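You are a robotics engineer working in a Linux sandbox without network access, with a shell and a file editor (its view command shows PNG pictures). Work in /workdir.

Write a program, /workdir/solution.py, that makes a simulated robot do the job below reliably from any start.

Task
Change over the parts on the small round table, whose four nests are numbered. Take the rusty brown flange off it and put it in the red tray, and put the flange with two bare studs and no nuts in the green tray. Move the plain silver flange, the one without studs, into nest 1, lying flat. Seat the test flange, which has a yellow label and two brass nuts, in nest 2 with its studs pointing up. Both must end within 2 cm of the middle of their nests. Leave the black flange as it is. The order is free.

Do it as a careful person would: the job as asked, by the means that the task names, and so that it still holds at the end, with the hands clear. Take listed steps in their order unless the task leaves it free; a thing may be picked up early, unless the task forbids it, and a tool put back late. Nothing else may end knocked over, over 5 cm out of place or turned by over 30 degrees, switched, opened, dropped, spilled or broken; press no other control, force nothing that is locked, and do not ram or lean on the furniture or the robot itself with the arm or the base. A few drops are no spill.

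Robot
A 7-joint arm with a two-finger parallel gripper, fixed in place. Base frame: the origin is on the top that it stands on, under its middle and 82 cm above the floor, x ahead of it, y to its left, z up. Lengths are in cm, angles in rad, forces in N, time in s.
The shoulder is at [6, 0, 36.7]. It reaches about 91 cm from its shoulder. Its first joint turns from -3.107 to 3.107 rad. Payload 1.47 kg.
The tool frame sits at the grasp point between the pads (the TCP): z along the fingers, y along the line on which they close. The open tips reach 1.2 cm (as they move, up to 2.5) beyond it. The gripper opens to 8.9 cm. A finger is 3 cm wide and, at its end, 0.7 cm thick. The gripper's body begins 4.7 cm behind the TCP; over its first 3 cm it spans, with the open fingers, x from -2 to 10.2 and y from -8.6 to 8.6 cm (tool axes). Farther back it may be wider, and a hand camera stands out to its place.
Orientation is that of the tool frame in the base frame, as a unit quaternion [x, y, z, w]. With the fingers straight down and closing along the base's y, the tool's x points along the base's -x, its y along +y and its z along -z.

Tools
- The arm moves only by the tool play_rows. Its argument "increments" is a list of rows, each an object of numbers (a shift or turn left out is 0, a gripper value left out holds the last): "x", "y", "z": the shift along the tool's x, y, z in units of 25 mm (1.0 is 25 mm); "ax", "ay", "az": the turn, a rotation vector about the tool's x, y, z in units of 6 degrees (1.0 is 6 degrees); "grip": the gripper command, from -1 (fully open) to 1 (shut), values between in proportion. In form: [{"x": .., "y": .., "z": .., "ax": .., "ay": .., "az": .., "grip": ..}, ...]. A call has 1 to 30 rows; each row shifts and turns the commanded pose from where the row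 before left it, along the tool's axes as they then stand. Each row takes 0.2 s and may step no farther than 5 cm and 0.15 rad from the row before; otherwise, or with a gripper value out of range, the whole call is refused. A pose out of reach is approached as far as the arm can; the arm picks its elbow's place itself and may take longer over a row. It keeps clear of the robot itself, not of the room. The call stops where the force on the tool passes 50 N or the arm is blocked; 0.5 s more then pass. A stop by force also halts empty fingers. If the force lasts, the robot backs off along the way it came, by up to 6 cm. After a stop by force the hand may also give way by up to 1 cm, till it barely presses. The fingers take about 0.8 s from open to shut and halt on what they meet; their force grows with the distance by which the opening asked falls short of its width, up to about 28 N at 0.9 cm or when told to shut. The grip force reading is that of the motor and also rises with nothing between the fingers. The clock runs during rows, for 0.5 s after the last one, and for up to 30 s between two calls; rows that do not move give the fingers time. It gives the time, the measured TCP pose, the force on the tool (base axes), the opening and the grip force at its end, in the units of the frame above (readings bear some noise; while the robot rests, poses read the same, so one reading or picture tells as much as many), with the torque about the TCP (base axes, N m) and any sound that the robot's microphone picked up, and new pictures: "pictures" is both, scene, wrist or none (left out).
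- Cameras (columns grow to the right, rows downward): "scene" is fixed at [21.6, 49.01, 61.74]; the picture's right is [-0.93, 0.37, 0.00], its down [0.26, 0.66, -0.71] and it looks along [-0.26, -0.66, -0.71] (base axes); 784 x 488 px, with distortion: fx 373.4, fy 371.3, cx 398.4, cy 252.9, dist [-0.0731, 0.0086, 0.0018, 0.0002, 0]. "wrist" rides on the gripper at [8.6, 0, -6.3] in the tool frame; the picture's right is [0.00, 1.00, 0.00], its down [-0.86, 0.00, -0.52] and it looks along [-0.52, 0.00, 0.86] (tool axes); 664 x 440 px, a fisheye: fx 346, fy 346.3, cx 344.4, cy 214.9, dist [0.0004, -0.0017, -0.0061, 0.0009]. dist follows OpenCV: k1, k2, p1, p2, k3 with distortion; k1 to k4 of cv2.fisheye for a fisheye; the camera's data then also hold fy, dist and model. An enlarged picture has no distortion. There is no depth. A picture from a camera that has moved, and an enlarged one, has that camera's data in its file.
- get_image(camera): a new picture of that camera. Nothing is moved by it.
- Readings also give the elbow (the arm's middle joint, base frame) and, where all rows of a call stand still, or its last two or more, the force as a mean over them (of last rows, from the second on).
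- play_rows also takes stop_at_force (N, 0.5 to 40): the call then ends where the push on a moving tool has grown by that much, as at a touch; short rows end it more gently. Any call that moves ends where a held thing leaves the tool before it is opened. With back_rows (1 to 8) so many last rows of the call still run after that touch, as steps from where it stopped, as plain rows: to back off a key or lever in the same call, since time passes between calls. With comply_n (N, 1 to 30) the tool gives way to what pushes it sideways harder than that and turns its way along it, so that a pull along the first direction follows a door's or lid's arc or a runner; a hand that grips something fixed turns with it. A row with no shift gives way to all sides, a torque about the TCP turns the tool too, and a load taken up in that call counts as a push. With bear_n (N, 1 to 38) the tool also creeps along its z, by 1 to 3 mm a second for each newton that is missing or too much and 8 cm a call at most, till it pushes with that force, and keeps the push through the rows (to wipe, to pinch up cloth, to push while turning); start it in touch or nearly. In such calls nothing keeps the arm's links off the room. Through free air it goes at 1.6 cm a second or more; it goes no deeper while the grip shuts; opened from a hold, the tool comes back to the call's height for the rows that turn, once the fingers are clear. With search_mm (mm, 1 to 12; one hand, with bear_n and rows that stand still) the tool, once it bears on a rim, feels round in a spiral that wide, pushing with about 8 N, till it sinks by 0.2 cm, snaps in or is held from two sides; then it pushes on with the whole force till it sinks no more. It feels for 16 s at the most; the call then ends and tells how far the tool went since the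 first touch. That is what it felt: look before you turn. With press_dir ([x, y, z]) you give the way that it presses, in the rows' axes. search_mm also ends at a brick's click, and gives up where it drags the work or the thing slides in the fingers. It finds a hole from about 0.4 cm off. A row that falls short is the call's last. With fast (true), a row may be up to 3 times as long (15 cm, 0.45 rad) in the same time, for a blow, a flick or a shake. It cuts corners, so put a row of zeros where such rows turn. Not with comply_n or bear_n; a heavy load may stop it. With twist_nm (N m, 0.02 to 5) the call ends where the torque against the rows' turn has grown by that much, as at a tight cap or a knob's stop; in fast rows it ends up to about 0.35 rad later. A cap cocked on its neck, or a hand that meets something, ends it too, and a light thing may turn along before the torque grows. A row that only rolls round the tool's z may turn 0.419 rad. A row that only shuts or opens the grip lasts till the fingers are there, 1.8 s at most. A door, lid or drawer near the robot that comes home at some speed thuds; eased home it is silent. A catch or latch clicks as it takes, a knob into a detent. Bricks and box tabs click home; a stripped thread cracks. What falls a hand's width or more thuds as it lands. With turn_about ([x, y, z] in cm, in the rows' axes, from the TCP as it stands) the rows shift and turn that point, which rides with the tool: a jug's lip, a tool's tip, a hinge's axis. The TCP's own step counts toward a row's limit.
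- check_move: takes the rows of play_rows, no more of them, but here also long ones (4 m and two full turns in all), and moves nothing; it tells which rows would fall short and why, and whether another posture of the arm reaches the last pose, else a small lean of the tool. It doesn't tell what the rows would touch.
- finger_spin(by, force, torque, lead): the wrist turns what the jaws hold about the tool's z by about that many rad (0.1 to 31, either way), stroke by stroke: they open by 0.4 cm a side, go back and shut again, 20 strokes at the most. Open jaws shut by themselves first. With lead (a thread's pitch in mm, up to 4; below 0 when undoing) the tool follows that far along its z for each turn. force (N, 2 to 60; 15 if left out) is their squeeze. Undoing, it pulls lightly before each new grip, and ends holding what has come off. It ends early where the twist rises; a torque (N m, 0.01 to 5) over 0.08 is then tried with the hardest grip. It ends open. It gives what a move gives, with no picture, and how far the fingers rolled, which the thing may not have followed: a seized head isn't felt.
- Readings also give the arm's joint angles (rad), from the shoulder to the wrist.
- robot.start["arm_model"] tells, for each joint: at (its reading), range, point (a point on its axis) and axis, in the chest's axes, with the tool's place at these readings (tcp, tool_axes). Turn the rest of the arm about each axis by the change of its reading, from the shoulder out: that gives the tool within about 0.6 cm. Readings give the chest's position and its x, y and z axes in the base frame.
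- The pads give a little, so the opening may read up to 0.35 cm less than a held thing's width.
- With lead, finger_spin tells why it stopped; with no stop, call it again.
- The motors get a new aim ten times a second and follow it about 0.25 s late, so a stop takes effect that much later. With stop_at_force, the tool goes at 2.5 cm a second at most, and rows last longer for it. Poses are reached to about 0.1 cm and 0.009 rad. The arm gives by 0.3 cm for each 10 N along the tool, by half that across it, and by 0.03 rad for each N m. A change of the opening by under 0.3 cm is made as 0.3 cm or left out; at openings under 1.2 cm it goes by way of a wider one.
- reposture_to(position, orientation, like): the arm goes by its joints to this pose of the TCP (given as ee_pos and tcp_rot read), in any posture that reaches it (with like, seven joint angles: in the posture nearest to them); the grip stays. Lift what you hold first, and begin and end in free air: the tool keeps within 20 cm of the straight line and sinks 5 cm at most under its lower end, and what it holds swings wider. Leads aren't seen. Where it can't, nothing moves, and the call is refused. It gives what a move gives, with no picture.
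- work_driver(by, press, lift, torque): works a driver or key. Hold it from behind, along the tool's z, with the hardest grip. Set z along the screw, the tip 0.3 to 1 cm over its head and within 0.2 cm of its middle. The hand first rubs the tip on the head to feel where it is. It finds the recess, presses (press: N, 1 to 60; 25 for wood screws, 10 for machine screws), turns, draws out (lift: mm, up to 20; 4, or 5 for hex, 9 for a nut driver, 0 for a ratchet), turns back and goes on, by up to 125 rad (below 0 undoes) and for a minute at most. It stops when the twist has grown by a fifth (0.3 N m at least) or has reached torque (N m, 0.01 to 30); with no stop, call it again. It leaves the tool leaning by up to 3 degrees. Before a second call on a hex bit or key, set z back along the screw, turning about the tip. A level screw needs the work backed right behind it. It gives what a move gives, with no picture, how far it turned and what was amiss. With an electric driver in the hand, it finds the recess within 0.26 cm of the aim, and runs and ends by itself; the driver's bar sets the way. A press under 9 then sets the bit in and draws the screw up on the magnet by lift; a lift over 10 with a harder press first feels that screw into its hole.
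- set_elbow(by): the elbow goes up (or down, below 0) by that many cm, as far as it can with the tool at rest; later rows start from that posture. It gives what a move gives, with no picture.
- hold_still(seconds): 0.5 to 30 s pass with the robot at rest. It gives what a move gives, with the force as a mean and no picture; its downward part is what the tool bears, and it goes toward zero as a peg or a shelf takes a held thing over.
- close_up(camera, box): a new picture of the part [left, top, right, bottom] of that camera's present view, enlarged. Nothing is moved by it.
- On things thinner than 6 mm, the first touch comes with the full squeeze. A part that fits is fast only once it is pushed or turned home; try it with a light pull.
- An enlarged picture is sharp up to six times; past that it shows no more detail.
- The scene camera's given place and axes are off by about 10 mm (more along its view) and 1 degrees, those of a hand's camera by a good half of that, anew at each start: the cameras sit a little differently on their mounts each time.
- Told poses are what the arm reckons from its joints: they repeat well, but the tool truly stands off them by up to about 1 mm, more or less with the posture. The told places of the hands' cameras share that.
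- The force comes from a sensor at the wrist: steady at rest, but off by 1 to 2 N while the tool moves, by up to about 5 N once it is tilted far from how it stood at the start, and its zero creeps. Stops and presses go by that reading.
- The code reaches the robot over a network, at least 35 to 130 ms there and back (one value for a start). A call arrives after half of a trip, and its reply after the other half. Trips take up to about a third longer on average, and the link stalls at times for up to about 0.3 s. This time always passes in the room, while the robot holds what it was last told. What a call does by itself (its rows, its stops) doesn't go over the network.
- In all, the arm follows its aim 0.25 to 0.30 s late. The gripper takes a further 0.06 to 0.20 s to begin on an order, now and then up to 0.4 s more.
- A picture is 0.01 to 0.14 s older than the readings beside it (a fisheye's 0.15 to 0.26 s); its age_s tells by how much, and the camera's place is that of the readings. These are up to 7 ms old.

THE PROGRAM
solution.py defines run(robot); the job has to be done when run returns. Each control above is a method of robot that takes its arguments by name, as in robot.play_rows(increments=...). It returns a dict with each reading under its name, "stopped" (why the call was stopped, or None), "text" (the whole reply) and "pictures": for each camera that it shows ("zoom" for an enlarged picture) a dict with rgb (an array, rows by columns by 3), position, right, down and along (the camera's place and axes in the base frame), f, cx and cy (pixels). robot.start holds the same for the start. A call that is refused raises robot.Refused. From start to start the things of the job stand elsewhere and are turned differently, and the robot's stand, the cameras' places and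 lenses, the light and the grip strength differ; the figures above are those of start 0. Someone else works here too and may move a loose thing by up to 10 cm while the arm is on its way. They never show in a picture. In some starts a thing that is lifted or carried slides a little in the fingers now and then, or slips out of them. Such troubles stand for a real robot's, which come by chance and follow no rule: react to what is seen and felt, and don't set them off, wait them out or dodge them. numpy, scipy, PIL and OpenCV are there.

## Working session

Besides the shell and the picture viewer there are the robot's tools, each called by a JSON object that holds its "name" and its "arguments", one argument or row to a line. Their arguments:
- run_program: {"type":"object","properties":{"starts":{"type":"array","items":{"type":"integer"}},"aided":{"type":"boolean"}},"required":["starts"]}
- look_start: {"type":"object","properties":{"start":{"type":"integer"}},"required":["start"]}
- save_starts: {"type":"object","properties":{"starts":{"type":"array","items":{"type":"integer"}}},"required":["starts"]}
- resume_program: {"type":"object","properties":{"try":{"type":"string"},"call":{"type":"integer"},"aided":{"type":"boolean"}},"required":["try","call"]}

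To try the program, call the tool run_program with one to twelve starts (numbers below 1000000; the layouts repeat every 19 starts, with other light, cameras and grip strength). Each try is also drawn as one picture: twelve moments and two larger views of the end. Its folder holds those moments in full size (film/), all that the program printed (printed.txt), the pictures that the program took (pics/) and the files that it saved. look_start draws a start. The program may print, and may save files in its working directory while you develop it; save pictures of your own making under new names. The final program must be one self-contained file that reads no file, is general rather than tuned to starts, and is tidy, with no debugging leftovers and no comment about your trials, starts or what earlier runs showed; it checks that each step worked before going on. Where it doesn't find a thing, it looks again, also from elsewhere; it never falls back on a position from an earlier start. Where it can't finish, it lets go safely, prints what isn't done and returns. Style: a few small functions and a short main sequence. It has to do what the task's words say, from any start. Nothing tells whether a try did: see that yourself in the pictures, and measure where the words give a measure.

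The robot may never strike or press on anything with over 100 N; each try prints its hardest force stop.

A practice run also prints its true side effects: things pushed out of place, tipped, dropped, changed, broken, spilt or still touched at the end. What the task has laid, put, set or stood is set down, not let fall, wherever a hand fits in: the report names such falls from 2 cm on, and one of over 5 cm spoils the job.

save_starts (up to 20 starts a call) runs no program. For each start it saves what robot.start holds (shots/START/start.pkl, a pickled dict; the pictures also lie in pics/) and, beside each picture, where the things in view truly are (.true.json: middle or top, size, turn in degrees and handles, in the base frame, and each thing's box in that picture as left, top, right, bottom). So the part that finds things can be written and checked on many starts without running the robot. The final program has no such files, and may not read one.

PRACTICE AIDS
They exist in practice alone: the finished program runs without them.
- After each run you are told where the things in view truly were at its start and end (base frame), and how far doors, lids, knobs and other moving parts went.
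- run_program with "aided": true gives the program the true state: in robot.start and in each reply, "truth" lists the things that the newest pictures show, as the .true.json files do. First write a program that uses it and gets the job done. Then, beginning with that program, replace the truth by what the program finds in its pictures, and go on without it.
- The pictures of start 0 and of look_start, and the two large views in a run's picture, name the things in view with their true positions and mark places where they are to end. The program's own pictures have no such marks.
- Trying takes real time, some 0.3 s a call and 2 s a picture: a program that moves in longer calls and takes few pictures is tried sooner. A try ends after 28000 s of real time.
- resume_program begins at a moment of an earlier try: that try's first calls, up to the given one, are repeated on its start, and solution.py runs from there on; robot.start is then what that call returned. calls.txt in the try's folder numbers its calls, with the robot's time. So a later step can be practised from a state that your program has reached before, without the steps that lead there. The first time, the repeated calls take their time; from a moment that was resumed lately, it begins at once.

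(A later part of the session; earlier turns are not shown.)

```bash
cd /workdir; cat src/f_plan.py src/g_arm.py
```

```text
# ---------------------------------------------------------------- planning

def reachable(poses):
    back = SHOULDER - poses[..., :3, 3] + TOOL_LENGTH * poses[..., :3, 2]
    axial = (back * poses[..., :3, 2]).sum(-1)
    span = np.hypot(axial, np.sqrt((back ** 2).sum(-1) - axial ** 2) - WRIST_OFFSET)
    return (span < UPPER_ARM + FOREARM - 0.6) & (span > 14) & (abs(wrap(heading(poses) - bearing(poses))) < 2.4)


def clearance(poses, points, boxes):
    """For each pose, about how far the boxes stay from the points; a gap below counts threefold."""
    places = poses[:, :2, 3]
    points = points[((points[:, :2] > places.min(0) - 22) & (points[:, :2] < places.max(0) + 22)).all(1)]
    x, y, z = np.moveaxis(apply(inv(poses).astype("f4"), points.astype("f4")), -1, 0)
    return np.min([np.maximum.reduce([x0 - x, x - x1, y0 - y, y - y1, 3 * (z - z1)]).min(-1, initial=9)
                   for x0, x1, y0, y1, z1 in boxes.astype("f4")], 0)


def lowest(poses, boxes):
    return apply(poses, np.vstack([boxes[:, [x, y, 4]] for x in (0, 1) for y in (2, 3)]))[..., 2].min(-1)


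def strain(poses):
    """A cost for each tool pose: low with the hand pointing down and the wrist straight, infinite out of reach."""
    cost = 3 * slant(poses) + 0.1 * wrap(heading(poses) - bearing(poses)) ** 2
    return np.where(reachable(poses) & (poses[:, 2, 2] < -0.55), cost, np.inf)


def crowding(pose, points, boxes):
    gap = clearance(pose[None], points, boxes)[0]
    return 10 * max(0.6 - gap, 0) ** 2 + 15 * (gap < 0.05) if gap > -0.8 else np.inf


def cheapest(costs, extra, limit=np.inf):
    """The index and the total of the least sum of a cost and extra(index, what it may add), which is slow."""
    best = None
    for i in np.argsort(costs):
        if costs[i] >= limit:
            break
        total = costs[i] + extra(i, limit - costs[i])
        if total < limit:
            best, limit = i, total - 0.05
    return best, np.inf if best is None else limit


def viewpoint(scene, target, distance, side):
    """A tool pose that has the target in the middle of the hand camera's picture, or None."""
    poses = np.array([flat(*target, bearing(frame(target))) @ frame(rotvec=(0, -tilt, 0)) @ flat(yaw=side) @ DOWN
                      @ frame(distance * np.array([0.42, 0, -0.91]) - CAMERA) for tilt in np.radians([0, -10, -20, *range(5, 80, 5)])])
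    free = reachable(poses) & (clearance(poses, scene.obstacles(), hand()) > 2) & (norm((poses[:, :3, 3] - SHOULDER)[:, :2], axis=1) > 17)
    return poses[free.argmax()] if free.any() else None


def pinches(name):
    """Pairs of points on the flange that the pads can close on, each with a cost."""
    for turn in np.radians([0, -9, 9, -18, 18, -26, 26]):
        yield apply(flat(z=THICK / 2, yaw=turn), [[0, -BODY_R, 0], [0, BODY_R, 0]]), 0.5 * abs(turn)
    for turn in yaws(360, 22.5):
        x, y, _ = apply(inv(turn), OUTLINE[:, 0]).T
        rim, bore = x[abs(y) < PAD].max(), np.sqrt(BORE_R ** 2 - PAD ** 2)
        yield apply(turn, [[bore, 0, THICK / 2], [rim, 0, THICK / 2]]), 3
        yield apply(turn, [[rim - 0.5, 0, 0], [rim - 0.5, 0, THICK]]), 3
    for stud, turn in itertools.product(STUDS[:2 * (name in STUDDED)], yaws(180, 30)):
        yield apply(turn, [[0, -STUD_R, 2.9], [0, STUD_R, 2.9]]) + stud, 4


def grasps(flange, pinch, floor):
    """Tool poses that close on the pinch, reaching as far past it as the floor allows, with a cost for each."""
    ends = apply(flange, pinch)
    y, width = unit(ends[1] - ends[0]), norm(ends[1] - ends[0])
    x = unit(np.cross(UP, y) + [1e-6, 0, 0])
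    middle = frame(ends.mean(0))
    middle[:3, :3] = np.transpose([x, y, np.cross(x, y)])
    poses = middle @ APPROACHES @ flat(z=-tip(width))
    poses, aside = np.vstack([poses, poses]), np.tile(norm(APPROACHES[:, :3, 3], axis=1), 2)
    room = lowest(poses, hand(width)) - floor - np.repeat([0.05, BLOCK_HEIGHT + 0.08], len(APPROACHES))
    depth = np.minimum(room / np.maximum(-poses[:, 2, 2], 0.1), 1.3)
    poses[:, :3, 3] += depth[:, None] * poses[:, :3, 2]
    cost = strain(poses) + 0.3 * aside ** 2 + 30 * np.maximum(0.15 - depth, 0) ** 2 + 0.6 * (1.3 - depth)
    return [(pose, width, c) for pose, c in zip(poses[depth > -0.1], cost[depth > -0.1]) if c < np.inf]


def spots(scene, name):
    """Level poses for the flange: at its goal or, dearer, on the open bench, from where it can be taken afresh.
    With each come its cost and the cost of each cm that it would fall there."""
    def open_places(base, box, floor, step):
        places = apply(base, slab(*box[:4], 0, step)) * [1, 1, 0] + floor * UP
        room = KDTree(scene.obstacles(floor + 0.1, name)[:, :2]).query(places[:, :2])[0]
        return [(frame(place) @ turn, 0.1 * max(10 - gap, 0) ** 2) for place, gap in zip(places, room) if gap > 6.6 for turn in TURNS]

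    goal, here = JOBS[name], scene.things[name]
    if goal in NESTS:
        seat = scene.table @ nest(NESTS[goal])
        taken = KDTree(scene.obstacles(TABLE_Z + BLOCK_HEIGHT + 0.05, name)).query(apply(seat, PLATE))[0].min() < 0.45
        options = [(seat @ flat(z=z, yaw=yaw), 2 * z, 8) for z in (0, 0.55) for yaw in (0, np.pi) if not taken]
    else:
        box = (0, 0, TRAYS[goal][0] - 14, TRAYS[goal][1] - 14)
        options = [(pose, cost, 1) for pose, cost in open_places(scene.things[goal], box, TRAY_FLOOR, 2)]
    if not options:
        raise DeadEnd(f"there is no room in {goal}")
    options += [(pose, 8 + 2 * cost + 0.04 * apart(pose, here) + 0.3 * max(abs(norm((pose[:3, 3] - SHOULDER)[:2]) - 46) - 20, 0), 1)
                for pose, cost in open_places(scene.table, BENCH, 0, 4) if scene.floor_at(pose[:3, 3]) == 0]
    return [np.array(column) for column in zip(*options)]


def placing(scene, name, width, hold, options, limit=np.inf):
    """The best pose in which to let go of the flange, and its cost. It leans where the hand can't lay it flat."""
    (places, costs, care), boxes, axis = options, hand(width), unit(np.cross(UP, inv(hold)[:3, 2]))
    poses, totals, points = [], [], scene.obstacles(without=name)
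    for lean in (0, 0.35, 0.7, 1.05, 2.4)[:1 + 4 * (abs(hold[2, 2]) < 0.99 or hold[2, 2] > 0)]:
        turn = frame(rotvec=lean * axis)
        rest = raised(turn, -min(apply(turn, BULK)[:, 2].min(), lowest(turn @ inv(hold), boxes)))
        poses.append(places @ rest)
        totals.append(costs + care * (rest[2, 3] + 2 * (width < 1.5)) + lean ** 3 + strain(poses[-1] @ inv(hold)))
    poses = np.vstack(poses)

    def crowded(i, _):
        return crowding(poses[i] @ inv(hold), points[points[:, 2] > places[i % len(places), 2, 3] + 0.1], boxes)

    best, cost = cheapest(np.concatenate(totals), crowded, limit)
    return None if best is None else poses[best], cost


def picking(scene, name):
    """The tool pose and width of the grasp that best suits both the flange's place and its goal."""
    flange, options = scene.things[name], spots(scene, name)
    floor = scene.floor_at(flange[:3, 3])
    points, own = scene.obstacles(floor + 0.1, name), apply(flange, body(name))
    poses, widths, costs = map(np.array, zip(*[(pose, width, cost + more) for pinch, more in pinches(name)
                                               for pose, width, cost in grasps(flange, pinch, floor)], (flange, 1, np.inf)))
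    for failed in scene.failed_grasps:
        costs += 4 * (abs(poses - failed)[:, :3] < [0.2, 0.2, 0.2, 0.8]).all((1, 2))

    def rest(i, limit):
        boxes = hand(widths[i])
        cost = crowding(poses[i], points, boxes) if clearance(poses[i][None], own, boxes)[0] > -0.15 else np.inf
        return cost + placing(scene, name, widths[i], inv(poses[i]) @ flange, options, limit - cost)[1] if cost < limit else np.inf

    best, total = cheapest(costs, rest)
    print(f"   grasp cost {total:.1f}", None if best is None else (round(widths[best], 1), round(costs[best], 1), np.round([*poses[best][:3, 3], np.degrees(wrap(heading(poses[best]) - bearing(poses[best]))), *np.degrees(np.arcsin(poses[best][2, :2]))], 1)))  # DEV
    if best is None:
        raise DeadEnd(f"the hand can't get at the {name}")
    return poses[best], widths[best]


def way_out(tool, points, boxes):
    """The tool pose just above this one from which hand and flange can go straight up, clear of overhangs."""
    shifts = np.array([flat(*shift) for shift in slab(0, 0, 16, 16, 0.8, 1)])
    gap = np.min([clearance(raised(shifts @ tool, height), points, boxes) for height in (0, 3, 6)], 0)
    cost = norm(shifts[:, :2, 3], axis=1) + 8 * np.maximum(0.8 - gap, 0) + 99 * ~reachable(shifts @ tool)
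    return shifts[cost.argmin()] @ tool


def line(start, goal, step):
    turn = Rotation.from_matrix(start[:3, :3].T @ goal[:3, :3]).as_rotvec()
    count = int(max(apart(start, goal) / step, norm(turn) / 0.13)) + 1
    return [frame((goal - start)[:3, 3] * part) @ start @ frame(rotvec=turn * part) for part in np.linspace(0, 1, count + 1)[1:]]


def arc(start, goal):
    """A way round the robot."""
    def polar(pose):
        local = inv(flat(*SHOULDER, bearing(pose))) @ pose @ DOWN
        return np.r_[bearing(pose), local[:3, 3], Rotation.from_matrix(local[:3, :3]).as_rotvec()]

    a, b = polar(start), polar(goal)
    swing = abs(b[0] - a[0])
    count = int(max((swing * max(a[1], b[1]) + norm((b - a)[1:4])) / 4.5, (swing + norm((b - a)[4:])) / 0.14)) + 1
    return [flat(*SHOULDER, q[0]) @ frame(q[1:4], q[4:]) @ DOWN for q in np.linspace(a, b, count + 1)[1:]]


def route(start, goal, points, boxes):
    """A way up, across and down, as low as the hand and the flange in it can safely go."""
    options = []
    for height in np.arange(10.2, 46, 1.5):
        ends = [raised(pose, max(height - lowest(pose, boxes), 0)) for pose in (start, goal)]
        across = np.array([ends[0], *arc(*ends)])
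        gap = clearance(raised(across, -2), points, boxes)
        options.append((np.maximum(1.5 - gap, 0).sum() + 0.01 * height, line(start, ends[0], 4) + [*across[1:]] + line(ends[1], goal, 4)))
        if gap.min() > 1.5:
            break
    return min(options, key=lambda option: option[0])[1]


# ---------------------------------------------------------------- moving

class Arm:
    """The robot. width is that of the present grasp, hold the pose of the gripped flange in the tool frame, or None."""

    def __init__(self, robot):
        self.robot, self.state, self.mount, self.width, self.hold = robot, robot.start, np.eye(4), 2 * BODY_R, None

    @property
    def pose(self):
        return frame(self.state["ee_pos"], Rotation.from_quat(self.state["tcp_rot"]).as_rotvec())

    def gripping(self):
        return -0.45 < self.state["opening"] - self.width < 0.7

    def play(self, poses, **options):
        rows = []
        for a, b in itertools.pairwise([self.pose, *poses, *[poses[-1]] * 3]):
            step = inv(a) @ b
            turn = Rotation.from_matrix(step[:3, :3]).as_rotvec(degrees=True) / 6
            rows.append(dict(zip(("x", "y", "z", "ax", "ay", "az"), map(float, [*step[:3, 3] / 2.5, *turn]))))
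        for first in range(0, len(rows), 30):
            self.state = self.robot.play_rows(increments=rows[first:first + 30], **options)
            if self.hold is not None and ("left the tool" in (self.state["stopped"] or "") or not self.gripping()):
                self.hold = None
                raise Trouble("the flange slipped out")
            if self.state["stopped"] or "out of reach" in self.state["text"]:
                break

    def follow(self, poses):
        self.play(poses)
        if self.state["stopped"] or apart(self.pose, poses[-1]) > 0.7:
            raise Trouble(self.state["stopped"] or "the arm fell short")

    def feel(self, goal, step=2.0, force=4):
        """Goes straight towards goal till it touches something, and tells how far short it stopped."""
        self.play(line(self.pose, goal, step), stop_at_force=force)
        return apart(self.pose, goal)

    def grip(self, opening):
        if abs(opening - self.state["opening"]) > 0.25:
            self.state = self.robot.play_rows(increments=[{"grip": float(np.clip(1 - opening / 4.45, -1, 1))}])

    def release(self):
        self.hold = None
        self.grip(self.width + SLACK)
        self.feel(self.pose @ flat(z=-5), force=10)

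    def unwind(self):
        """Goes up and into the posture in which the whole arm stands in one upright plane."""
        self.play(line(self.pose, raised(self.pose, max(36 - self.pose[2, 3], 0)), 3))
        turn = float(bearing(self.pose))
        goal = flat(*SHOULDER[:2], 40, turn) @ flat(40) @ DOWN
        self.state = self.robot.reposture_to(position=goal[:3, 3].tolist(), like=[turn, -0.27, 0, 2.11, 0, 1.3, 0],
                                             orientation=Rotation.from_matrix(goal[:3, :3]).as_quat().tolist())

    def look(self):
        return View(self.robot.get_image(camera="wrist")["pictures"]["wrist"], self.mount)
```

```bash
cd /workdir; cat src/h_job.py src/z_debug.py src/zz_opts.py; cat lib.py lg.sh ed.py
```

```text
# ---------------------------------------------------------------- the job

def travel(arm, scene, goal, without=None):
    arm.follow(route(arm.pose, goal, scene.obstacles(without=without), hand(arm.width, arm.hold)))


def look_at(arm, scene, target, distance, sides=(0,)):
    """Pictures of the target from above, turned to these sides, as far as the hand can go there."""
    views = []
    for pose in (viewpoint(scene, target, distance, side) for side in sides):
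        if pose is not None:
            travel(arm, scene, pose)
            if arm.hold is None:
                arm.width = 2 * BODY_R
                arm.grip(arm.width + SLACK)
            views.append(arm.look())
    return views


def sweep(near):
    """Places that between them show all the bench within reach, the nearest first."""
    places = [(flat(*SHOULDER[:2], 0, turn) @ flat(radius))[:3, 3] for radius in (38, 68) for turn in np.radians(range(-90, 91, 45))]
    return sorted(places, key=lambda place: norm(place - near))


def find_table(arm, scene):
    """Finds the table, calibrates the hand camera on it, reads its numbers and notes what else shows."""
    glimpses = [table_in(View(picture), (30, 0), 170) for picture in arm.robot.start["pictures"].values()]
    guess = max(glimpses, key=lambda fit: fit[1])[0][:3, 3]
    for place in [guess, *sweep(guess)]:
        views = look_at(arm, scene, place, 38)
        table, score = table_in(views[0], place, 70) if views else (None, 0)
        if score < 0.35:
            continue
        for side in (-1.3, 1.3):
            views += look_at(arm, scene, table[:3, 3] + flat(yaw=bearing(table))[:3, 0] * 6 * side, 28, [side])
        poses, scores = zip(*[table_in(view, table[:3, 3], 10) for view in views])
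        if len(views) == 3 and min(scores) > 0.35:
            break
    else:
        raise DeadEnd("the round table is nowhere to be seen")
    arm.mount, table = calibrate(views, poses)
    views = [View(view.picture, arm.mount) for view in views]
    scene.table = max(table @ yaws(360, 90), key=lambda pose: legibility(views, pose))
    scene.white = np.median(views[0].sample(apply(table, grid(26, 26, 0.5))), (0, 1))
    for view, name in itertools.product(views[::-1], (*TRAYS, "test flange")):
        scene.note(name, [view], table[:3, 3], 110)
    scene.note_flanges(views, table[:3, 3], 40)


def find(arm, scene, name):
    """Looks for a tray or flange where it was last seen, then all round, and gives the close views that show it."""
    close, sides = (42, [0]) if name in TRAYS else (24, [-1.1, 1.1])
    last = scene.things.get(name, scene.table)[:3, 3]
    looks = [(last, close, sides), (last, close + 6, [2.1, 0, -2.1][:2 * len(sides) - 1])] * (name in scene.things)
    for target, distance, turns in looks + [(place, 45, [0]) for place in sweep(last)]:
        for _ in range(3):
            views = look_at(arm, scene, target, distance, turns)
            score = scene.note(name, views, target, 1.5 * distance) if views else 0
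            if not score:
                break
            seen = scene.things[name][:3, 3]
            if score > 0.4 and distance <= close + 6 and norm(seen - target) < close / 4:
                return views
            target, distance, turns = (seen, close, sides) if distance > close + 6 else (seen, distance, turns)
    raise DeadEnd(f"the {name} is nowhere to be seen")


def inspect_goal(arm, scene, goal):
    if goal in TRAYS:
        find(arm, scene, goal)
    else:
        middle = (scene.table @ nest(NESTS[goal]))[:3, 3]
        scene.note_flanges(look_at(arm, scene, middle, 26), middle, 30)


def pick(arm, scene, name):
    """Takes the flange, after a last look at it from just above, and lifts it clear."""
    flange, (grasp, arm.width) = scene.things[name], picking(scene, name)
    scene.failed_grasps.append(grasp)
    scene.handled.add(name)
    arm.grip(arm.width + SLACK)
    travel(arm, scene, grasp @ flat(z=-7))
    blocked, view = arm.feel(grasp @ flat(z=-1.3)) > 0.3, arm.look()
    if abs(view.eye(flange)[2]) > 5:
        seen = flange_near([view], flange)
        if flange_score([view], seen) < 0.3 or apart(seen, flange) > 0.6 or abs(seen[:3, 0] @ flange[:3, 1]) > 0.08:
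            raise Trouble(f"the {name} is no longer where it was")
    if blocked or arm.feel(grasp, 0.25) > 0.25:
        raise Trouble("the hand touched something on its way down")
    arm.grip(arm.width - SQUEEZE)
    if not arm.gripping():
        raise Trouble(f"the fingers missed the {name}")
    scene.failed_grasps.pop()
    arm.hold = inv(arm.pose) @ flange


def lift(arm, scene, name):
    """Takes the held flange off what it lay on, and out from under any overhang."""
    clear = way_out(arm.pose, scene.obstacles(scene.things[name][2, 3] + 1.6, name), hand(arm.width, arm.hold))
    for pose in (raised(arm.pose, 0.8), raised(clear, 0.5)):
        arm.feel(pose, force=15)


def check_hold(arm):
    """Measures how the flange sits in the fingers now, unless it is seen edge-on, and gives the picture."""
    view = arm.look()
    flange, score = held_flange(view, arm.pose, arm.hold)
    if score > 0.4 and abs(view.eye(flange)[2]) > 3:
        arm.hold = inv(arm.pose) @ flange
    return view


def lower(arm, scene, name):
    """Carries the held flange to just above its place, looking at it on the way; None where that is blocked."""
    def target():
        check_hold(arm)
        spot = placing(scene, name, arm.width, arm.hold, spots(scene, name))[0]
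        if spot is None:
            raise Trouble(f"there is no way to set the {name} down")
        return spot

    travel(arm, scene, raised(target() @ inv(arm.hold), TRAYS[JOBS[name]][2] + 2 if JOBS[name] in TRAYS else 4), name)
    spot = target()
    down = spot @ inv(arm.hold)
    if apart(arm.pose, down) > arm.pose[2, 3] - down[2, 3] + 0.3:
        travel(arm, scene, raised(down, arm.pose[2, 3] - down[2, 3]), name)
    return spot if arm.feel(raised(down, 1.2)) < 0.5 else None


def place(arm, scene, name):
    """Sets the held flange down by feel, after a last look at how it stands to the table."""
    for _ in range(3):
        spot = lower(arm, scene, name)
        if spot is not None:
            break
        inspect_goal(arm, scene, JOBS[name])
    else:
        raise Trouble(f"something is in the way at {JOBS[name]}")
    view = check_hold(arm)
    if spot[2, 3] > TABLE_Z - 0.1:
        spot = refine([view], table_edges, scene.table, [0.1, 0.1, 1e-3, 1e-4, 1e-4, 0.01]) @ inv(scene.table) @ spot
    arm.feel(raised(spot @ inv(arm.hold), 1), 0.5)
    arm.feel(raised(arm.pose, -2), 0.12, 3)
    (scene.fallen.add if slant(spot) > 0.1 else scene.fallen.discard)(name)
    scene.things[name] = spot
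    arm.release()


def is_done(arm, scene, name):
    """Looks whether the flange lies in its tray, or flat between the blocks of its nest."""
    if name in scene.fallen:
        return False
    goal, views = JOBS[name], find(arm, scene, name)
    if goal in TRAYS:
        find(arm, scene, goal)
        x, y, z = (inv(scene.things[goal]) @ scene.things[name])[:3, 3]
        return bool(abs(x) < TRAYS[goal][0] / 2 - 3 and abs(y) < TRAYS[goal][1] / 2 - 3 and z < 1.5)
    table = refine(views, table_edges, scene.table, [0.1, 0.1, 1e-3, 1e-4, 1e-4, 0.01])
    seat = inv(table @ nest(NESTS[goal])) @ scene.things[name]
    print("   seat", np.round([*seat[:3, 3], np.degrees(np.arcsin(seat[1, 0])), np.degrees(np.arccos(seat[2, 2]))], 2))  # DEV
    return bool(norm(seat[:2, 3]) < 0.6 and abs(seat[1, 0]) < 0.13 and seat[2, 3] < 0.25 and seat[2, 2] > np.cos(0.045))


def transfer(arm, scene, name):
    """Moves one flange to its goal, or to a better place to take it from; if that fails, puts it back."""
    inspect_goal(arm, scene, JOBS[name])
    find(arm, scene, name)
    pick(arm, scene, name)
    origin = arm.pose
    try:
        lift(arm, scene, name)
        place(arm, scene, name)
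    except Trouble:
        scene.fallen.add(name)
        if arm.hold is not None:
            with contextlib.suppress(Trouble):
                travel(arm, scene, raised(origin, 2), name)
        scene.things[name] = flat(*arm.pose[:2, 3], scene.floor_at(arm.pose[:3, 3]))
        raise
    return is_done(arm, scene, name)


def let_go(arm):
    """Sets down whatever is still held, opens the hand and takes it up out of the way."""
    if arm.hold is not None:
        with contextlib.suppress(Trouble):
            arm.feel(raised(arm.pose, -arm.pose[2, 3]), 0.5, 3)
    arm.release()
    arm.unwind()


def attempt(tries, step, arm, *arguments):
    """Runs a step till it works, letting go after any trouble, and tells whether it did."""
    for _ in range(tries):
        try:
            if step(arm, *arguments) is not False:
                return True
        except (Trouble, arm.robot.Refused) as trouble:
            print(f"Trouble: {trouble}")
            let_go(arm)
            if isinstance(trouble, DeadEnd):
                break
    return False


def run(robot):
    arm, scene, undone = Arm(robot), Scene(), list(JOBS)
    arm.unwind()
    for _ in range(2 * attempt(2, find_table, arm, scene)):
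        for name in undone:
            attempt(8, transfer, arm, scene, name)
        undone = [name for name in JOBS if not attempt(1, is_done, arm, scene, name)]
        if not undone:
            break
    arm.unwind()
    print("\n".join(f"Not done: the {name} has not been set down in {JOBS[name]}." for name in undone) or "All four flanges are in place.")


# ---- development logging (not part of the final program)
import pickle, sys, io, builtins, traceback
_LOG, _TXT, _ARM = [], [], []
_print = builtins.print
def print(*a):
    line = f"{_ARM[0].state['time'] if _ARM else 0:5.0f} " + " ".join(map(str, a))
    _TXT.append(line)
    if not line[6:].startswith(" "): _print(line[:170])
def _wrap(name, show=None):
    f = globals()[name]
    def g(*a, **k):
        _TXT.append(f"{_ARM[0].state['time'] if _ARM else 0:5.0f} > {name} {[x for x in a if isinstance(x, str)]}")
        r = f(*a, **k)
        if show: print("   ", name, show(r, a))
        return r
    globals()[name] = g
def _p(p): return np.round([*p[:3, 3], np.degrees(heading(p)), np.degrees(np.arccos(np.clip(abs(p[2, 2]), 0, 1)))], 2).tolist()
_wrap("find", lambda r, a: _p(a[1].things[a[2]])); _wrap("pick"); _wrap("lift"); _wrap("place"); _wrap("let_go")
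_wrap("is_done", lambda r, a: r)
_wrap("check_hold", lambda r, a: (_p(a[0].hold), a[0].state["opening"], a[0].state["force"]))
_wrap("find_table", lambda r, a: (_p(a[1].table), a[0].mount[:3, 3].round(2), {k: _p(v) for k, v in a[1].things.items()}))
_init, _play, _feel = Arm.__init__, Arm.play, Arm.feel
def _i(self, robot): _init(self, robot); _ARM.append(self)
def _look(self):
    r = self.robot.get_image(camera="wrist"); fr = sys._getframe(1); names = []
    while fr and len(names) < 6: names.append(fr.f_code.co_name); fr = fr.f_back
    pic = dict(r["pictures"]["wrist"]); v = View(dict(pic), self.mount)
    pic["rgb"] = cv2.imencode(".png", pic["rgb"])[1]
    tag = "<".join(n for n in names if n not in ("g", "<genexpr>", "attempt", "look_at", "run", "_run"))
    _LOG.append(dict(tag=tag, pic=pic, truth=r.get("truth"), pose=self.pose, mount=self.mount, hold=self.hold, time=self.state["time"]))
    _TXT.append(f"{self.state['time']:5.0f}   pic {len(_LOG) - 1} {tag} {_p(self.pose)} elbow {self.state['elbow']} J {np.round(self.state['joint angles'], 1).tolist()}")
    return v
def _pl(self, poses, **o):
    try: _play(self, poses, **o)
    finally:
        s = self.state
        if (s["stopped"] and "as much as was asked" not in s["stopped"]) or "reach" in s["text"]:
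            print("!", s["stopped"], [l for l in s["text"].split("\n") if "reach" in l], s["ee_pos"], s["force"], s["joint angles"])
def _f(self, goal, *a, **k):
    r = _feel(self, goal, *a, **k)
    if r > 0.12: print("    felt short", round(r, 2), self.state["ee_pos"], self.state["force"])
    return r
Arm.__init__, Arm.look, Arm.play, Arm.feel = _i, _look, _pl, _f

# dev experiments, switched by /workdir/src/zz_opts.py
_OPT = dict(drop=0, kinds=None, seed=0)
_rng = np.random.default_rng(0)
_travel0, _pinches0 = travel, pinches
def travel(arm, scene, goal, without=None):
    if arm.hold is not None and without and _OPT["drop"] and _DROPS.get(without, 0) < _OPT["drop"] and without in _OPT.get("who", JOBS) and apart(arm.pose, goal) > 12:
        _DROPS[without] = _DROPS.get(without, 0) + 1
        r = route(arm.pose, goal, scene.obstacles(without=without), hand(arm.width, arm.hold))
        rng = np.random.default_rng(int(abs(arm.pose[:3, 3]).sum() * 1e4) + _OPT["seed"])
        R = np.array(r); c = (R @ arm.hold)[:, :3, 3]
        pts = scene.obstacles(without=without)
        rough = np.array([np.ptp([scene.floor_at(p + d) for d in ([0,0,0],[4,0,0],[-4,0,0],[0,4,0],[0,-4,0])]) > 1 or
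                          ((norm(pts[:, :2] - p[:2], axis=1) < 4) & (pts[:, 2] > scene.floor_at(p) + 1.5)).any() for p in c])
        k = rng.choice(np.flatnonzero(rough)) if rough.any() else rng.integers(len(r))
        arm.follow(r[:k + 1] + [flat(*rng.uniform(-1.5, 1.5, 2)) @ r[k]])
        arm.grip(arm.width + SLACK); arm.hold = None
        print("test drop of", without, "at", arm.pose[:3, 3].round(1))
        raise Trouble("test drop")
    _travel0(arm, scene, goal, without)
_DROPS = {}
def pinches(name):
    for pinch, cost in _pinches0(name):
        w = norm(pinch[0] - pinch[1]); kind = "width" if w > 7 else "face" if w < .7 else "stud" if w < .9 else "end" if w > 4 else "wall"
        yield pinch, cost - 5 * (kind == (_OPT["kinds"] or {}).get(name))
_run = run
def run(robot):
    try: _run(robot)
    except Exception: print(traceback.format_exc()[-600:]); _print(traceback.format_exc()[-900:])
    finally:
        pickle.dump(_LOG, open("log.pkl", "wb")); open("log.txt", "w").write("\n".join(_TXT))
_OPT.update(drop=1)
import pickle,glob,json,time,os
for f in sorted(glob.glob('/workdir/src/[a-y]_*.py')): exec(compile(open(f).read(),f,'exec'))
from mont import mont,load
np.set_printoptions(precision=2,suppress=True,linewidth=160)
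NAMES={'rusty flange':'rusty flange','zinc-plated flange':'plain flange','bare studded flange':'bare-studded flange','studded test flange':'test flange','blackened flange':'black flange'}
def tr(truth):
    o={}
    for t in truth or []:
        n=t['name']
        if n in NAMES: o[NAMES[n]]=flat(*t['centre'][:2],t['centre'][2]-t['size'][2]/2,np.radians(t['yaw']));o['tilt '+NAMES[n]]=t['tilt']
        if n=='round table nest one': o['table']=flat(*t['top'],np.radians(t['yaw']))@inv(nest(1))
        if n=='red scrap tray': o['red tray']=flat(*(t.get('top') or t['centre'])[:2],0,np.radians(t['yaw']))
        if n=='green tray': o['green tray']=flat(*(t.get('top') or t['centre'])[:2],0,np.radians(t['yaw']))
    return o
def draw(view,segs,im=None,k=1,col=(0,255,0)):
    if im is None: im=cv2.resize(view.rgb,None,fx=k,fy=k,interpolation=cv2.INTER_CUBIC)
    for p in view.project(segs[:,0]):
        x,y=np.round((p+.5)*k-.5).astype(int)
        if 0<=x<im.shape[1] and 0<=y<im.shape[0]: im[y:y+1+(k>1),x:x+1+(k>1)]=col
    return im
def W(f,im): cv2.imwrite('/workdir/v/'+f+'.png',im[...,::-1] if im.ndim==3 else im)
def dpose(a,b,sym=np.pi):
    return np.r_[a[:3,3]-b[:3,3],np.degrees((heading(a)-heading(b)+sym/2)%sym-sym/2)]
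def getlog(run):
    log=pickle.load(open(f'/workdir/runs/{run}/log.pkl','rb'))
    for l in log: l['pic']['rgb']=cv2.imdecode(l['pic']['rgb'],1)
    return log
def show(run,idx,cols=3,k=1,f='a'):
    log=getlog(run);ims=[]
    for i in idx:
        im=log[i]['pic']['rgb'].copy();cv2.putText(im,f"{i} {log[i]['tag'][:40]} t={log[i]['time']:.0f}",(5,18),0,.55,(255,255,0),2)
        ims.append(cv2.resize(im,None,fx=k,fy=k,interpolation=cv2.INTER_AREA))
    W(f,mont(ims,cols))
#!/bin/bash
# condensed log
grep -v "pic \| > \(find\|check_hold\|is_done\|lift\|let_go\|place\|pick\)" /workdir/runs/$1/log.txt | sed 's/np.float64//g; s/array//g; s/  */ /g' | cut -c1-${2:-130}
def sub(p,*pairs):
    p='/workdir/src/'+p;s=open(p).read()
    for a,b in zip(pairs[::2],pairs[1::2]):
        assert a in s,a
        s=s.replace(a,b)
    open(p,'w').write(s)
```

```bash
cd /workdir; ./lg.sh 009_start10 150; echo ------; ./lg.sh 009_start1 150
```

```text
 19 find_table ([41.66, -2.5, 6.8, 179.83, 0.0], ([ 0.25, 0.01, -0.35]), {'green tray': [25.76, 35.06, 0.0, 78.7, 0.0], 'red tray': [3.89, -50.61, 0.0
 35 find [4.39, -50.43, 0.0, 49.79, 0.0]
 48 find [31.63, -1.99, 7.12, 127.68, 0.41]
 48 grasp cost 0.7 ((7.1), (0.5), ([ 31.6, -2. , 8.8, -47.9, 0. , -0.4]))
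 64 check_hold ([-0.04, -0.08, 1.58, -179.84, 0.16], 7.1, [0.0, 0.1, -2.0])
 68 test drop of rusty flange at [ 34.9 -15.5 15.1]
 68 Trouble: test drop
 82 find [4.39, -50.41, 0.0, 49.74, 0.0]
 93 find [35.04, -15.66, 8.97, 114.43, 38.04]
 93 grasp cost 3.1 ((7.1), (3.2), ([ 34.5, -16.4, 11. , -11.8, 27.2, -24. ]))
 120 check_hold ([-1.15, -0.02, 1.94, -153.7, 0.34], 7.16, [0.2, 0.7, -1.8])
 125 check_hold ([-1.27, -0.09, 1.93, -153.26, 1.6], 7.16, [0.1, 0.3, -1.8])
 131 check_hold ([-1.22, -0.12, 1.88, -153.69, 1.37], 7.16, [-0.1, 0.3, -1.9])
 136 felt short 1.01 [2.85, -53.1, 2.36] [0.1, 0.3, -2.0]
 148 find [3.11, -52.01, 0.32, 60.35, 0.29]
 152 find [4.33, -50.33, 0.0, 49.71, 0.0]
 152 is_done True
 163 find [25.81, 34.71, 0.0, 78.56, 0.0]
 174 find [41.28, -15.24, 6.78, -0.49, 0.7]
 174 grasp cost 2.0 ((7.1), (1.6), ([ 41.5, -15.2, 9. , 22.8, 8. , 0.5]))
 188 check_hold ([-0.63, -0.01, 2.19, -0.85, 8.45], 7.13, [0.1, 0.6, -2.5])
 192 test drop of bare-studded flange at [42.2 15.9 12.6]
 192 Trouble: test drop
 204 find [25.84, 34.72, 0.0, 78.6, 0.0]
 214 find [40.76, 17.38, 3.5, 178.05, 73.98]
 214 grasp cost 7.5 ((4.2), (3.8), ([37. , 18.9, 4.6, 56.8, -8. , -0.9]))
 237 felt short 0.13 [37.15, 19.12, 5.98] [-0.1, 0.5, -0.2]
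 242 felt short 0.17 [36.9, 18.99, 5.27] [-0.6, 2.9, -2.7]
 244 ! stopped in row 4: the held thing left the tool; the commanded pose is now the measured one [] [36.97, 19.83, 6.04] [0.3, 0.2, -0.5] [0.592, 0.3
 244 Trouble: the flange slipped out
 258 find [25.83, 34.73, 0.0, 78.62, 0.0]
 268 find [40.54, 20.07, 2.76, 156.4, 44.74]
 268 grasp cost 13.5 ((0.6), (5.7), ([ 36.8, 24.3, 4.7, -44.6, 16. , 45.3]))
 300 check_hold ([3.45, 0.18, 4.9, 179.14, 89.82], 0.59, [-0.3, 0.9, -2.7])
 306 check_hold ([3.45, 0.18, 4.9, 179.14, 89.82], 0.59, [0.5, 0.0, -2.0])
 310 check_hold ([3.45, 0.18, 4.9, 179.14, 89.82], 0.59, [0.6, 0.1, -1.8])
 314 felt short 1.06 [25.14, 29.91, 6.06] [0.7, 0.1, -1.3]
 318 is_done False
 323 find [25.84, 34.7, 0.0, 78.6, 0.0]
 332 find [25.83, 34.6, 0.39, 49.51, 0.18]
 332 grasp cost 0.6 ((7.1), (0.6), ([ 25.8, 34.6, 2.3, -10.7, 0. , -0. ]))
 347 check_hold ([-0.17, 0.11, 1.91, 0.24, 0.24], 7.1, [0.1, 0.4, -2.3])
 349 check_hold ([-0.14, 0.15, 1.85, 0.12, 0.12], 7.1, [0.2, 0.5, -2.2])
 353 check_hold ([-0.15, 0.16, 1.91, -0.29, 0.46], 7.1, [0.2, 0.3, -2.1])
 357 felt short 1.01 [25.8, 34.9, 2.37] [0.2, 0.4, -2.1]
 370 find [25.89, 34.81, 0.34, 59.1, 0.39]
 374 find [25.83, 34.73, 0.0, 78.61, 0.0]
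 374 is_done True
 389 find [44.98, 12.36, 6.77, -0.23, 0.54]
 389 grasp cost 2.2 ((7.1), (1.1), ([ 44.5, 12.6, 8.8, -44.3, -0. , 0.5]))
 405 check_hold ([0.47, -0.06, 1.89, -26.1, 1.46], 7.16, [0.2, 0.6, -1.9])
 408 test drop of plain flange at [43.5 13.2 12.1]
 408 Trouble: test drop
 428 find [43.95, 13.01, 7.1, -0.82, 0.79]
 428 grasp cost 1.2 ((7.1), (1.1), ([ 43.9, 13. , 9.2, -19.8, -0. , 0.8]))
 444 check_hold ([-0.09, -0.03, 2.05, -0.1, 1.35], 7.13, [0.5, 0.6, -1.8])
 448 check_hold ([-0.24, -0.09, 2.02, -0.41, 2.15], 7.13, [0.3, 0.5, -1.7])
 451 check_hold ([-0.28, -0.14, 2.11, -0.12, 1.38], 7.13, [0.5, 0.4, -2.0])
 455 felt short 1.0 [28.79, -2.7, 8.91] [0.4, 0.4, -1.6]
 467 find [28.88, -2.45, 6.73, 90.51, 1.15]
 467 seat [-0.03 -0. -0.07 -0.62 1.15]
 467 is_done True
 532 find [-4.41, 39.87, -0.01, 89.89, 0.54]
 532 grasp cost 1.1 ((7.1), (0.8), ([ -4.4, 39.9, 2. , -23.8, -0. , 0.5]))
 547 check_hold ([-0.23, 0.14, 1.95, -9.15, 1.25], 7.23, [0.2, 0.3, -2.4])
 553 test drop of test flange at [39.6 19.6 12.9]
 553 Trouble: test drop
 575 find [40.27, 19.19, -0.06, 166.63, 0.41]
 575 grasp cost 8.2 ((3.8), (4.1), ([ 36.7, 18.6, 2.5, -112.1, 0. , -0.4]))
 589 Trouble: the test flange is no longer where it was
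 615 find [40.29, 19.19, -0.06, 166.23, 0.28]
 615 grasp cost 12.1 ((3.8), (8.1), ([ 36.7, 18.6, 2.5, -112.5, 0. , -0.2]))
 629 Trouble: the test flange is no longer where it was
 655 find [40.28, 19.18, -0.06, 166.63, 0.48]
 655 grasp cost 9.0 ((4.2), (5.8), ([36.6, 20.4, 2.7, 42.9, -8. , 0.4]))
 670 ! stopped in row 3: the held thing left the tool; the commanded pose is now the measured one [] [36.67, 20.43, 3.45] [0.1, -0.1, 0.0] [0.567, 0.4
 670 Trouble: the flange slipped out
 696 find [40.87, 20.64, -0.05, 5.43, 0.37]
 696 grasp cost 9.7 ((3.8), (5.5), ([ 37.5, 19.2, 2.7, -93.5, 8. , -0.2]))
 709 Trouble: the test flange is no longer where it was
 735 find [40.84, 20.68, -0.07, 5.36, 0.44]
 735 grasp cost 13.3 ((2.4), (6.9), ([ 38.4, 19. , 2.9, -69.7, 46. , 0.4]))
 754 Trouble: the fingers missed the test flange
 781 find [40.94, 20.8, -0.06, 4.53, 0.41]
 781 grasp cost 15.6 ((0.8), (4.0), ([36.3, 20.4, 4. , 0.6, 0. , -0. ]))
 800 check_hold ([3.5, 2.64, 4.39, 35.95, 9.29], 0.89, [0.0, 0.2, -2.2])
 806 check_hold ([3.24, 2.74, 4.54, 35.69, 10.05], 0.89, [0.1, 0.2, -2.2])
 808 check_hold ([3.21, 2.72, 4.58, 36.14, 10.59], 0.89, [0.2, 0.3, -2.1])
 812 felt short 1.27 [4.26, 31.34, 4.09] [0.3, 0.3, -2.1]
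 828 find [6.67, 35.58, -0.05, 60.58, 0.39]
 828 seat [-35.09 50.77 -6.85 60.74 0.39]
 828 is_done False
 846 find [6.7, 35.58, -0.06, 60.61, 0.58]
 846 grasp cost 1.1 ((7.1), (0.8), ([ 6.7, 35.6, 2. , -37.3, -0. , 0.5]))
 858 felt short 0.13 [6.61, 35.62, 2.06] [0.1, 0.2, 0.5]
 862 check_hold ([-0.19, 0.06, 2.07, -9.72, 1.25], 7.23, [0.1, 0.3, -2.2])
 868 check_hold ([-0.02, -0.03, 2.0, -9.32, 2.46], 7.23, [0.0, 0.4, -2.3])
 871 check_hold ([-0.01, 0.02, 2.05, -10.32, 1.96], 7.23, [0.0, 0.3, -2.2])
 876 felt short 1.11 [41.7, -15.16, 8.97] [-0.1, 0.3, -2.2]
 889 find [41.77, -15.18, 6.77, -0.85, 0.22]
 889 seat [ 0.12 0.08 -0.03 -0.73 0.22]
 889 is_done True
 902 find [3.14, -52.05, 0.39, 60.51, 0.18]
 906 find [4.34, -50.4, 0.0, 49.7, 0.0]
 906 is_done True
 922 find [25.87, 34.81, 0.37, 58.99, 0.36]
 926 find [25.83, 34.72, 0.0, 78.56, 0.0]
 926 is_done True
 937 find [28.9, -2.48, 6.8, 90.56, 1.03]
 937 seat [-0.03 0.01 0. -0.64 1.03]
 937 is_done True
 948 find [41.74, -15.18, 6.77, -1.05, 0.31]
 948 seat [ 0.12 0.07 -0.03 -0.91 0.3 ]
 948 is_done True
 953 All four flanges are in place.
------
 21 find_table ([41.38, -2.58, 6.8, 179.97, 0.0], ([-0.11, -0.27, -0.2 ]), {'red tray': [1.22, -40.88, 0.0, 131.86, 0.0], 'green tray': [21.9, 35.76, 
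 35 find [1.65, -40.25, 0.0, 131.75, 0.0]
 46 find [28.5, -2.52, 6.84, 89.58, 0.91]
 46 grasp cost 0.8 ((7.1), (0.9), ([ 28.5, -2.5, 8.8, -84. , 0. , 0.7]))
 63 check_hold ([-0.1, 0.12, 2.06, -179.88, 1.5], 7.08, [0.3, 0.0, -2.1])
 69 test drop of rusty flange at [ 23.4 -31.8 13.8]
 69 Trouble: test drop
 82 find [1.61, -40.29, 0.0, 131.81, 0.0]
 91 find [22.97, -31.72, 4.21, 90.33, 6.07]
 91 grasp cost 1.0 ((7.1), (0.6), ([ 23. , -31.7, 6. , -27.8, 0. , -0. ]))
 116 felt short 0.16 [22.97, -31.8, 6.74] [0.5, -0.5, -2.2]
 118 felt short 0.14 [23.04, -34.7, 7.49] [0.2, -0.1, -2.3]
 118 check_hold ([-0.08, 0.1, 1.83, -179.44, 6.79], 7.12, [0.2, -0.1, -2.3])
 122 check_hold ([-0.05, 0.13, 1.76, -179.21, 6.47], 7.12, [0.0, -0.3, -2.2])
 127 check_hold ([-0.09, 0.13, 1.81, -179.38, 6.57], 7.12, [0.2, -0.2, -2.4])
 132 felt short 0.98 [4.4, -43.18, 2.45] [-0.2, -0.2, -2.4]
 144 find [4.33, -43.34, 0.41, 90.43, 0.36]
 148 find [1.6, -40.3, 0.0, 131.78, 0.0]
 148 is_done True
 157 find [22.1, 35.34, 0.0, 78.74, 0.0]
 168 find [44.71, -12.37, 6.83, 25.07, 1.42]
 168 grasp cost 1.0 ((7.1), (0.9), ([ 45.1, -12.1, 8.8, 51.2, -0. , 0.8]))
 181 check_hold ([-0.58, 0.06, 1.85, 8.44, 0.79], 7.2, [0.0, -0.1, -3.1])
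 186 test drop of bare-studded flange at [37.9 27.8 18.2]
 186 Trouble: test drop
 197 find [22.07, 35.4, 0.0, 78.7, 0.0]
 206 find [33.83, 26.74, 2.92, 90.53, 41.72]
 206 grasp cost 12.3 ((4.2), (5.7), ([ 34.2, 30.5, 4.4, 132.7, -30. , 0.9]))
 235 felt short 0.12 [34.2, 30.53, 5.16] [-0.7, -0.2, -1.3]
 236 check_hold ([1.15, -3.83, 1.5, 85.52, 62.11], 3.97, [0.1, 0.5, -0.8])
 238 ! stopped in row 3: the held thing left the tool; the commanded pose is now the measured one [] [34.13, 30.5, 13.12] [0.0, 0.0, -1.0] [0.749, 0.1
 238 Trouble: the flange slipped out
 252 find [22.02, 35.4, 0.0, 78.56, 0.0]
 260 find [33.77, 26.4, 2.94, 92.37, 42.45]
 260 grasp cost 12.3 ((4.2), (5.7), ([ 34. , 30.2, 4.4, 134.8, -30. , 0.7]))
 284 Trouble: the bare-studded flange is no longer where it was
 297 find [22.0, 35.38, 0.0, 78.57, 0.0]
 306 find [33.74, 26.48, 2.83, 92.57, 41.01]
 306 grasp cost 12.8 ((3.8), (5.8), ([ 33.3, 23.3, 5.1, 132.6, -29.1, -13.7]))
 334 ! stopped in row 4: the held thing left the tool; the commanded pose is now the measured one [] [33.33, 23.21, 5.87] [0.6, -0.6, -0.7] [0.92, 0.3
 334 Trouble: the flange slipped out
 348 find [21.19, 35.34, 0.0, 76.48, 0.0]
 357 find [33.43, 25.77, 2.9, 106.55, 43.11]
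 357 grasp cost 13.2 ((0.6), (5.9), ([34.2, 19.3, 3.4, 71.2, -0. , 46.9]))
 378 ! None ['out of reach, approached as far as the arm can: row 12 (row 12: joint 4 at its end (1 is at the shoulder); short by 2.3 cm and 0.0 rad)'
 378 Trouble: the arm fell short
 389 find [21.16, 35.31, 0.0, 76.48, 0.0]
 398 find [33.43, 25.77, 2.9, 106.48, 43.13]
 398 grasp cost 13.4 ((0.6), (6.1), ([32.7, 19.3, 4.7, 69.5, -0. , 46.9]))
 418 ! None ['out of reach, approached as far as the arm can: row 10 (row 10: joint 4 at its end (1 is at the shoulder); short by 0.5 cm and 0.035 rad
 418 Trouble: the arm fell short
 430 find [21.16, 35.34, 0.0, 76.44, 0.0]
 438 find [33.44, 25.76, 2.87, 106.45, 43.15]
 438 grasp cost 14.0 ((3.8), (5.3), ([ 33.8, 22.6, 5.2, -31.4, 29. , 14.1]))
 466 Trouble: the fingers missed the bare-studded flange
 470 felt short 0.31 [31.21, 23.6, 9.39] [0.3, -0.2, -1.2]
 480 find [20.98, 35.3, 0.0, 75.99, 0.0]
 489 find [33.38, 25.55, 2.93, 111.55, 43.23]
 489 grasp cost 13.4 ((0.6), (5.6), ([ 30.2, 24.6, 5.6, 52.9, -10.9, 46.8]))
 519 check_hold ([0.9, 0.32, 4.18, -0.13, 89.96], 0.61, [0.0, -0.5, -3.8])
 525 check_hold ([0.9, 0.32, 4.18, -0.13, 89.96], 0.61, [0.2, -0.2, -3.8])
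 528 check_hold ([0.9, 0.32, 4.18, -0.13, 89.96], 0.61, [0.3, -0.1, -3.6])
 532 felt short 1.16 [20.59, 30.32, 5.77] [0.0, 0.0, -3.7]
 537 is_done False
 553 find [41.41, 10.23, 6.77, -0.29, 0.56]
 553 grasp cost 0.8 ((7.1), (0.7), ([ 41.4, 10.2, 8.8, -16.4, -0. , 0.5]))
 567 check_hold ([-0.09, 0.13, 1.98, -0.29, 0.5], 7.12, [0.2, -0.2, -3.1])
 570 test drop of plain flange at [39.6 8.8 12.3]
 570 Trouble: test drop
 590 find [39.54, 8.72, 7.05, 163.32, 4.93]
 590 grasp cost 1.4 ((7.1), (1.1), ([ 39.6, 8.9, 9.1, -31.6, 0. , 4.8]))
 605 check_hold ([-0.12, 0.12, 1.98, -179.7, 1.13], 7.08, [0.4, -0.3, -2.8])
 609 check_hold ([0.01, 0.16, 1.94, -179.87, 1.19], 7.08, [0.2, 0.1, -2.8])
 611 check_hold ([0.04, 0.12, 1.94, -179.86, 1.37], 7.08, [0.4, -0.1, -2.6])
 615 felt short 1.09 [28.77, -2.51, 8.85] [0.1, 0.0, -2.9]
 626 find [28.73, -2.61, 6.75, 90.22, 1.06]
 626 seat [ 0.01 0.1 -0.05 -0.2 1.06]
 626 is_done True
 656 find [-1.03, 38.5, -0.01, 89.79, 0.36]
 656 grasp cost 1.1 ((7.1), (0.8), ([ -1. , 38.5, 1.9, -19.6, -0. , 0.3]))
 670 check_hold ([-0.27, 0.01, 1.96, -10.59, 1.03], 7.25, [0.3, -0.3, -3.6])
 675 test drop of test flange at [24.3 34.3 12.6]
 675 Trouble: test drop
 698 find [24.02, 34.3, 0.99, 63.35, 0.48]
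 698 grasp cost 3.3 ((7.1), (1.3), ([ 24.2, 34.5, 3. , -24.9, -8. , 0.4]))
 713 check_hold ([-0.09, 0.04, 2.02, -26.93, 6.97], 7.16, [0.3, -0.3, -3.5])
 718 check_hold ([-0.01, 0.14, 1.93, -26.0, 6.87], 7.16, [0.0, -0.2, -3.3])
 720 check_hold ([-0.06, 0.14, 1.98, -26.4, 6.71], 7.16, [0.3, -0.4, -3.3])
 725 felt short 0.66 [41.61, -15.27, 9.21] [0.0, -0.2, -3.5]
 738 find [41.47, -15.34, 6.82, -0.07, 0.41]
 738 seat [ 0.08 -0.04 0.02 -0.07 0.41]
 738 is_done True
 750 find [4.33, -43.35, 0.41, 90.55, 0.45]
 754 find [1.64, -40.27, 0.0, 131.72, 0.0]
 754 is_done True
 754 is_done False
 765 find [28.74, -2.62, 6.75, 90.5, 1.01]
 765 seat [ 0.01 0.1 -0.05 -0.52 1.01]
 765 is_done True
 776 find [41.46, -15.35, 6.83, 0.03, 0.31]
 776 seat [ 0.08 -0.05 0.03 0.04 0.31]
 776 is_done True
 783 find [20.94, 35.32, 0.0, 75.82, 0.0]
 791 find [20.7, 33.3, 0.37, 3.27, 0.45]
 791 grasp cost 0.8 ((7.1), (0.8), ([ 20.7, 33.3, 2.3, -62.9, 0. , -0.2]))
 807 felt short 0.12 [20.58, 33.24, 3.56] [0.1, -0.4, -3.4]
 807 check_hold ([-0.14, 0.08, 1.9, 0.06, 0.41], 7.08, [0.1, -0.4, -3.4])
 811 check_hold ([-0.11, 0.04, 1.86, -0.02, 0.59], 7.08, [0.0, -0.5, -3.1])
 814 check_hold ([-0.2, 0.03, 1.92, -0.04, 0.7], 7.08, [-0.1, -0.6, -3.1])
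 818 felt short 1.05 [20.47, 33.54, 2.42] [0.0, -0.3, -3.0]
 831 find [20.48, 33.53, 0.37, 59.96, 0.11]
 835 find [20.95, 35.29, 0.0, 75.84, 0.0]
 835 is_done True
 849 find [4.34, -43.34, 0.42, 90.6, 0.64]
 853 find [1.61, -40.29, 0.0, 131.79, 0.0]
 853 is_done True
 867 find [20.5, 33.51, 0.35, 59.85, 0.2]
 871 find [20.99, 35.29, 0.0, 75.84, 0.0]
 871 is_done True
 882 find [28.73, -2.62, 6.78, 90.53, 0.93]
 882 seat [ 0. 0.11 -0.02 -0.52 0.93]
 882 is_done True
 893 find [41.47, -15.38, 6.79, 0.06, 0.28]
 893 seat [ 0.09 -0.05 -0.01 0.09 0.28]
 893 is_done True
 898 All four flanges are in place.
```

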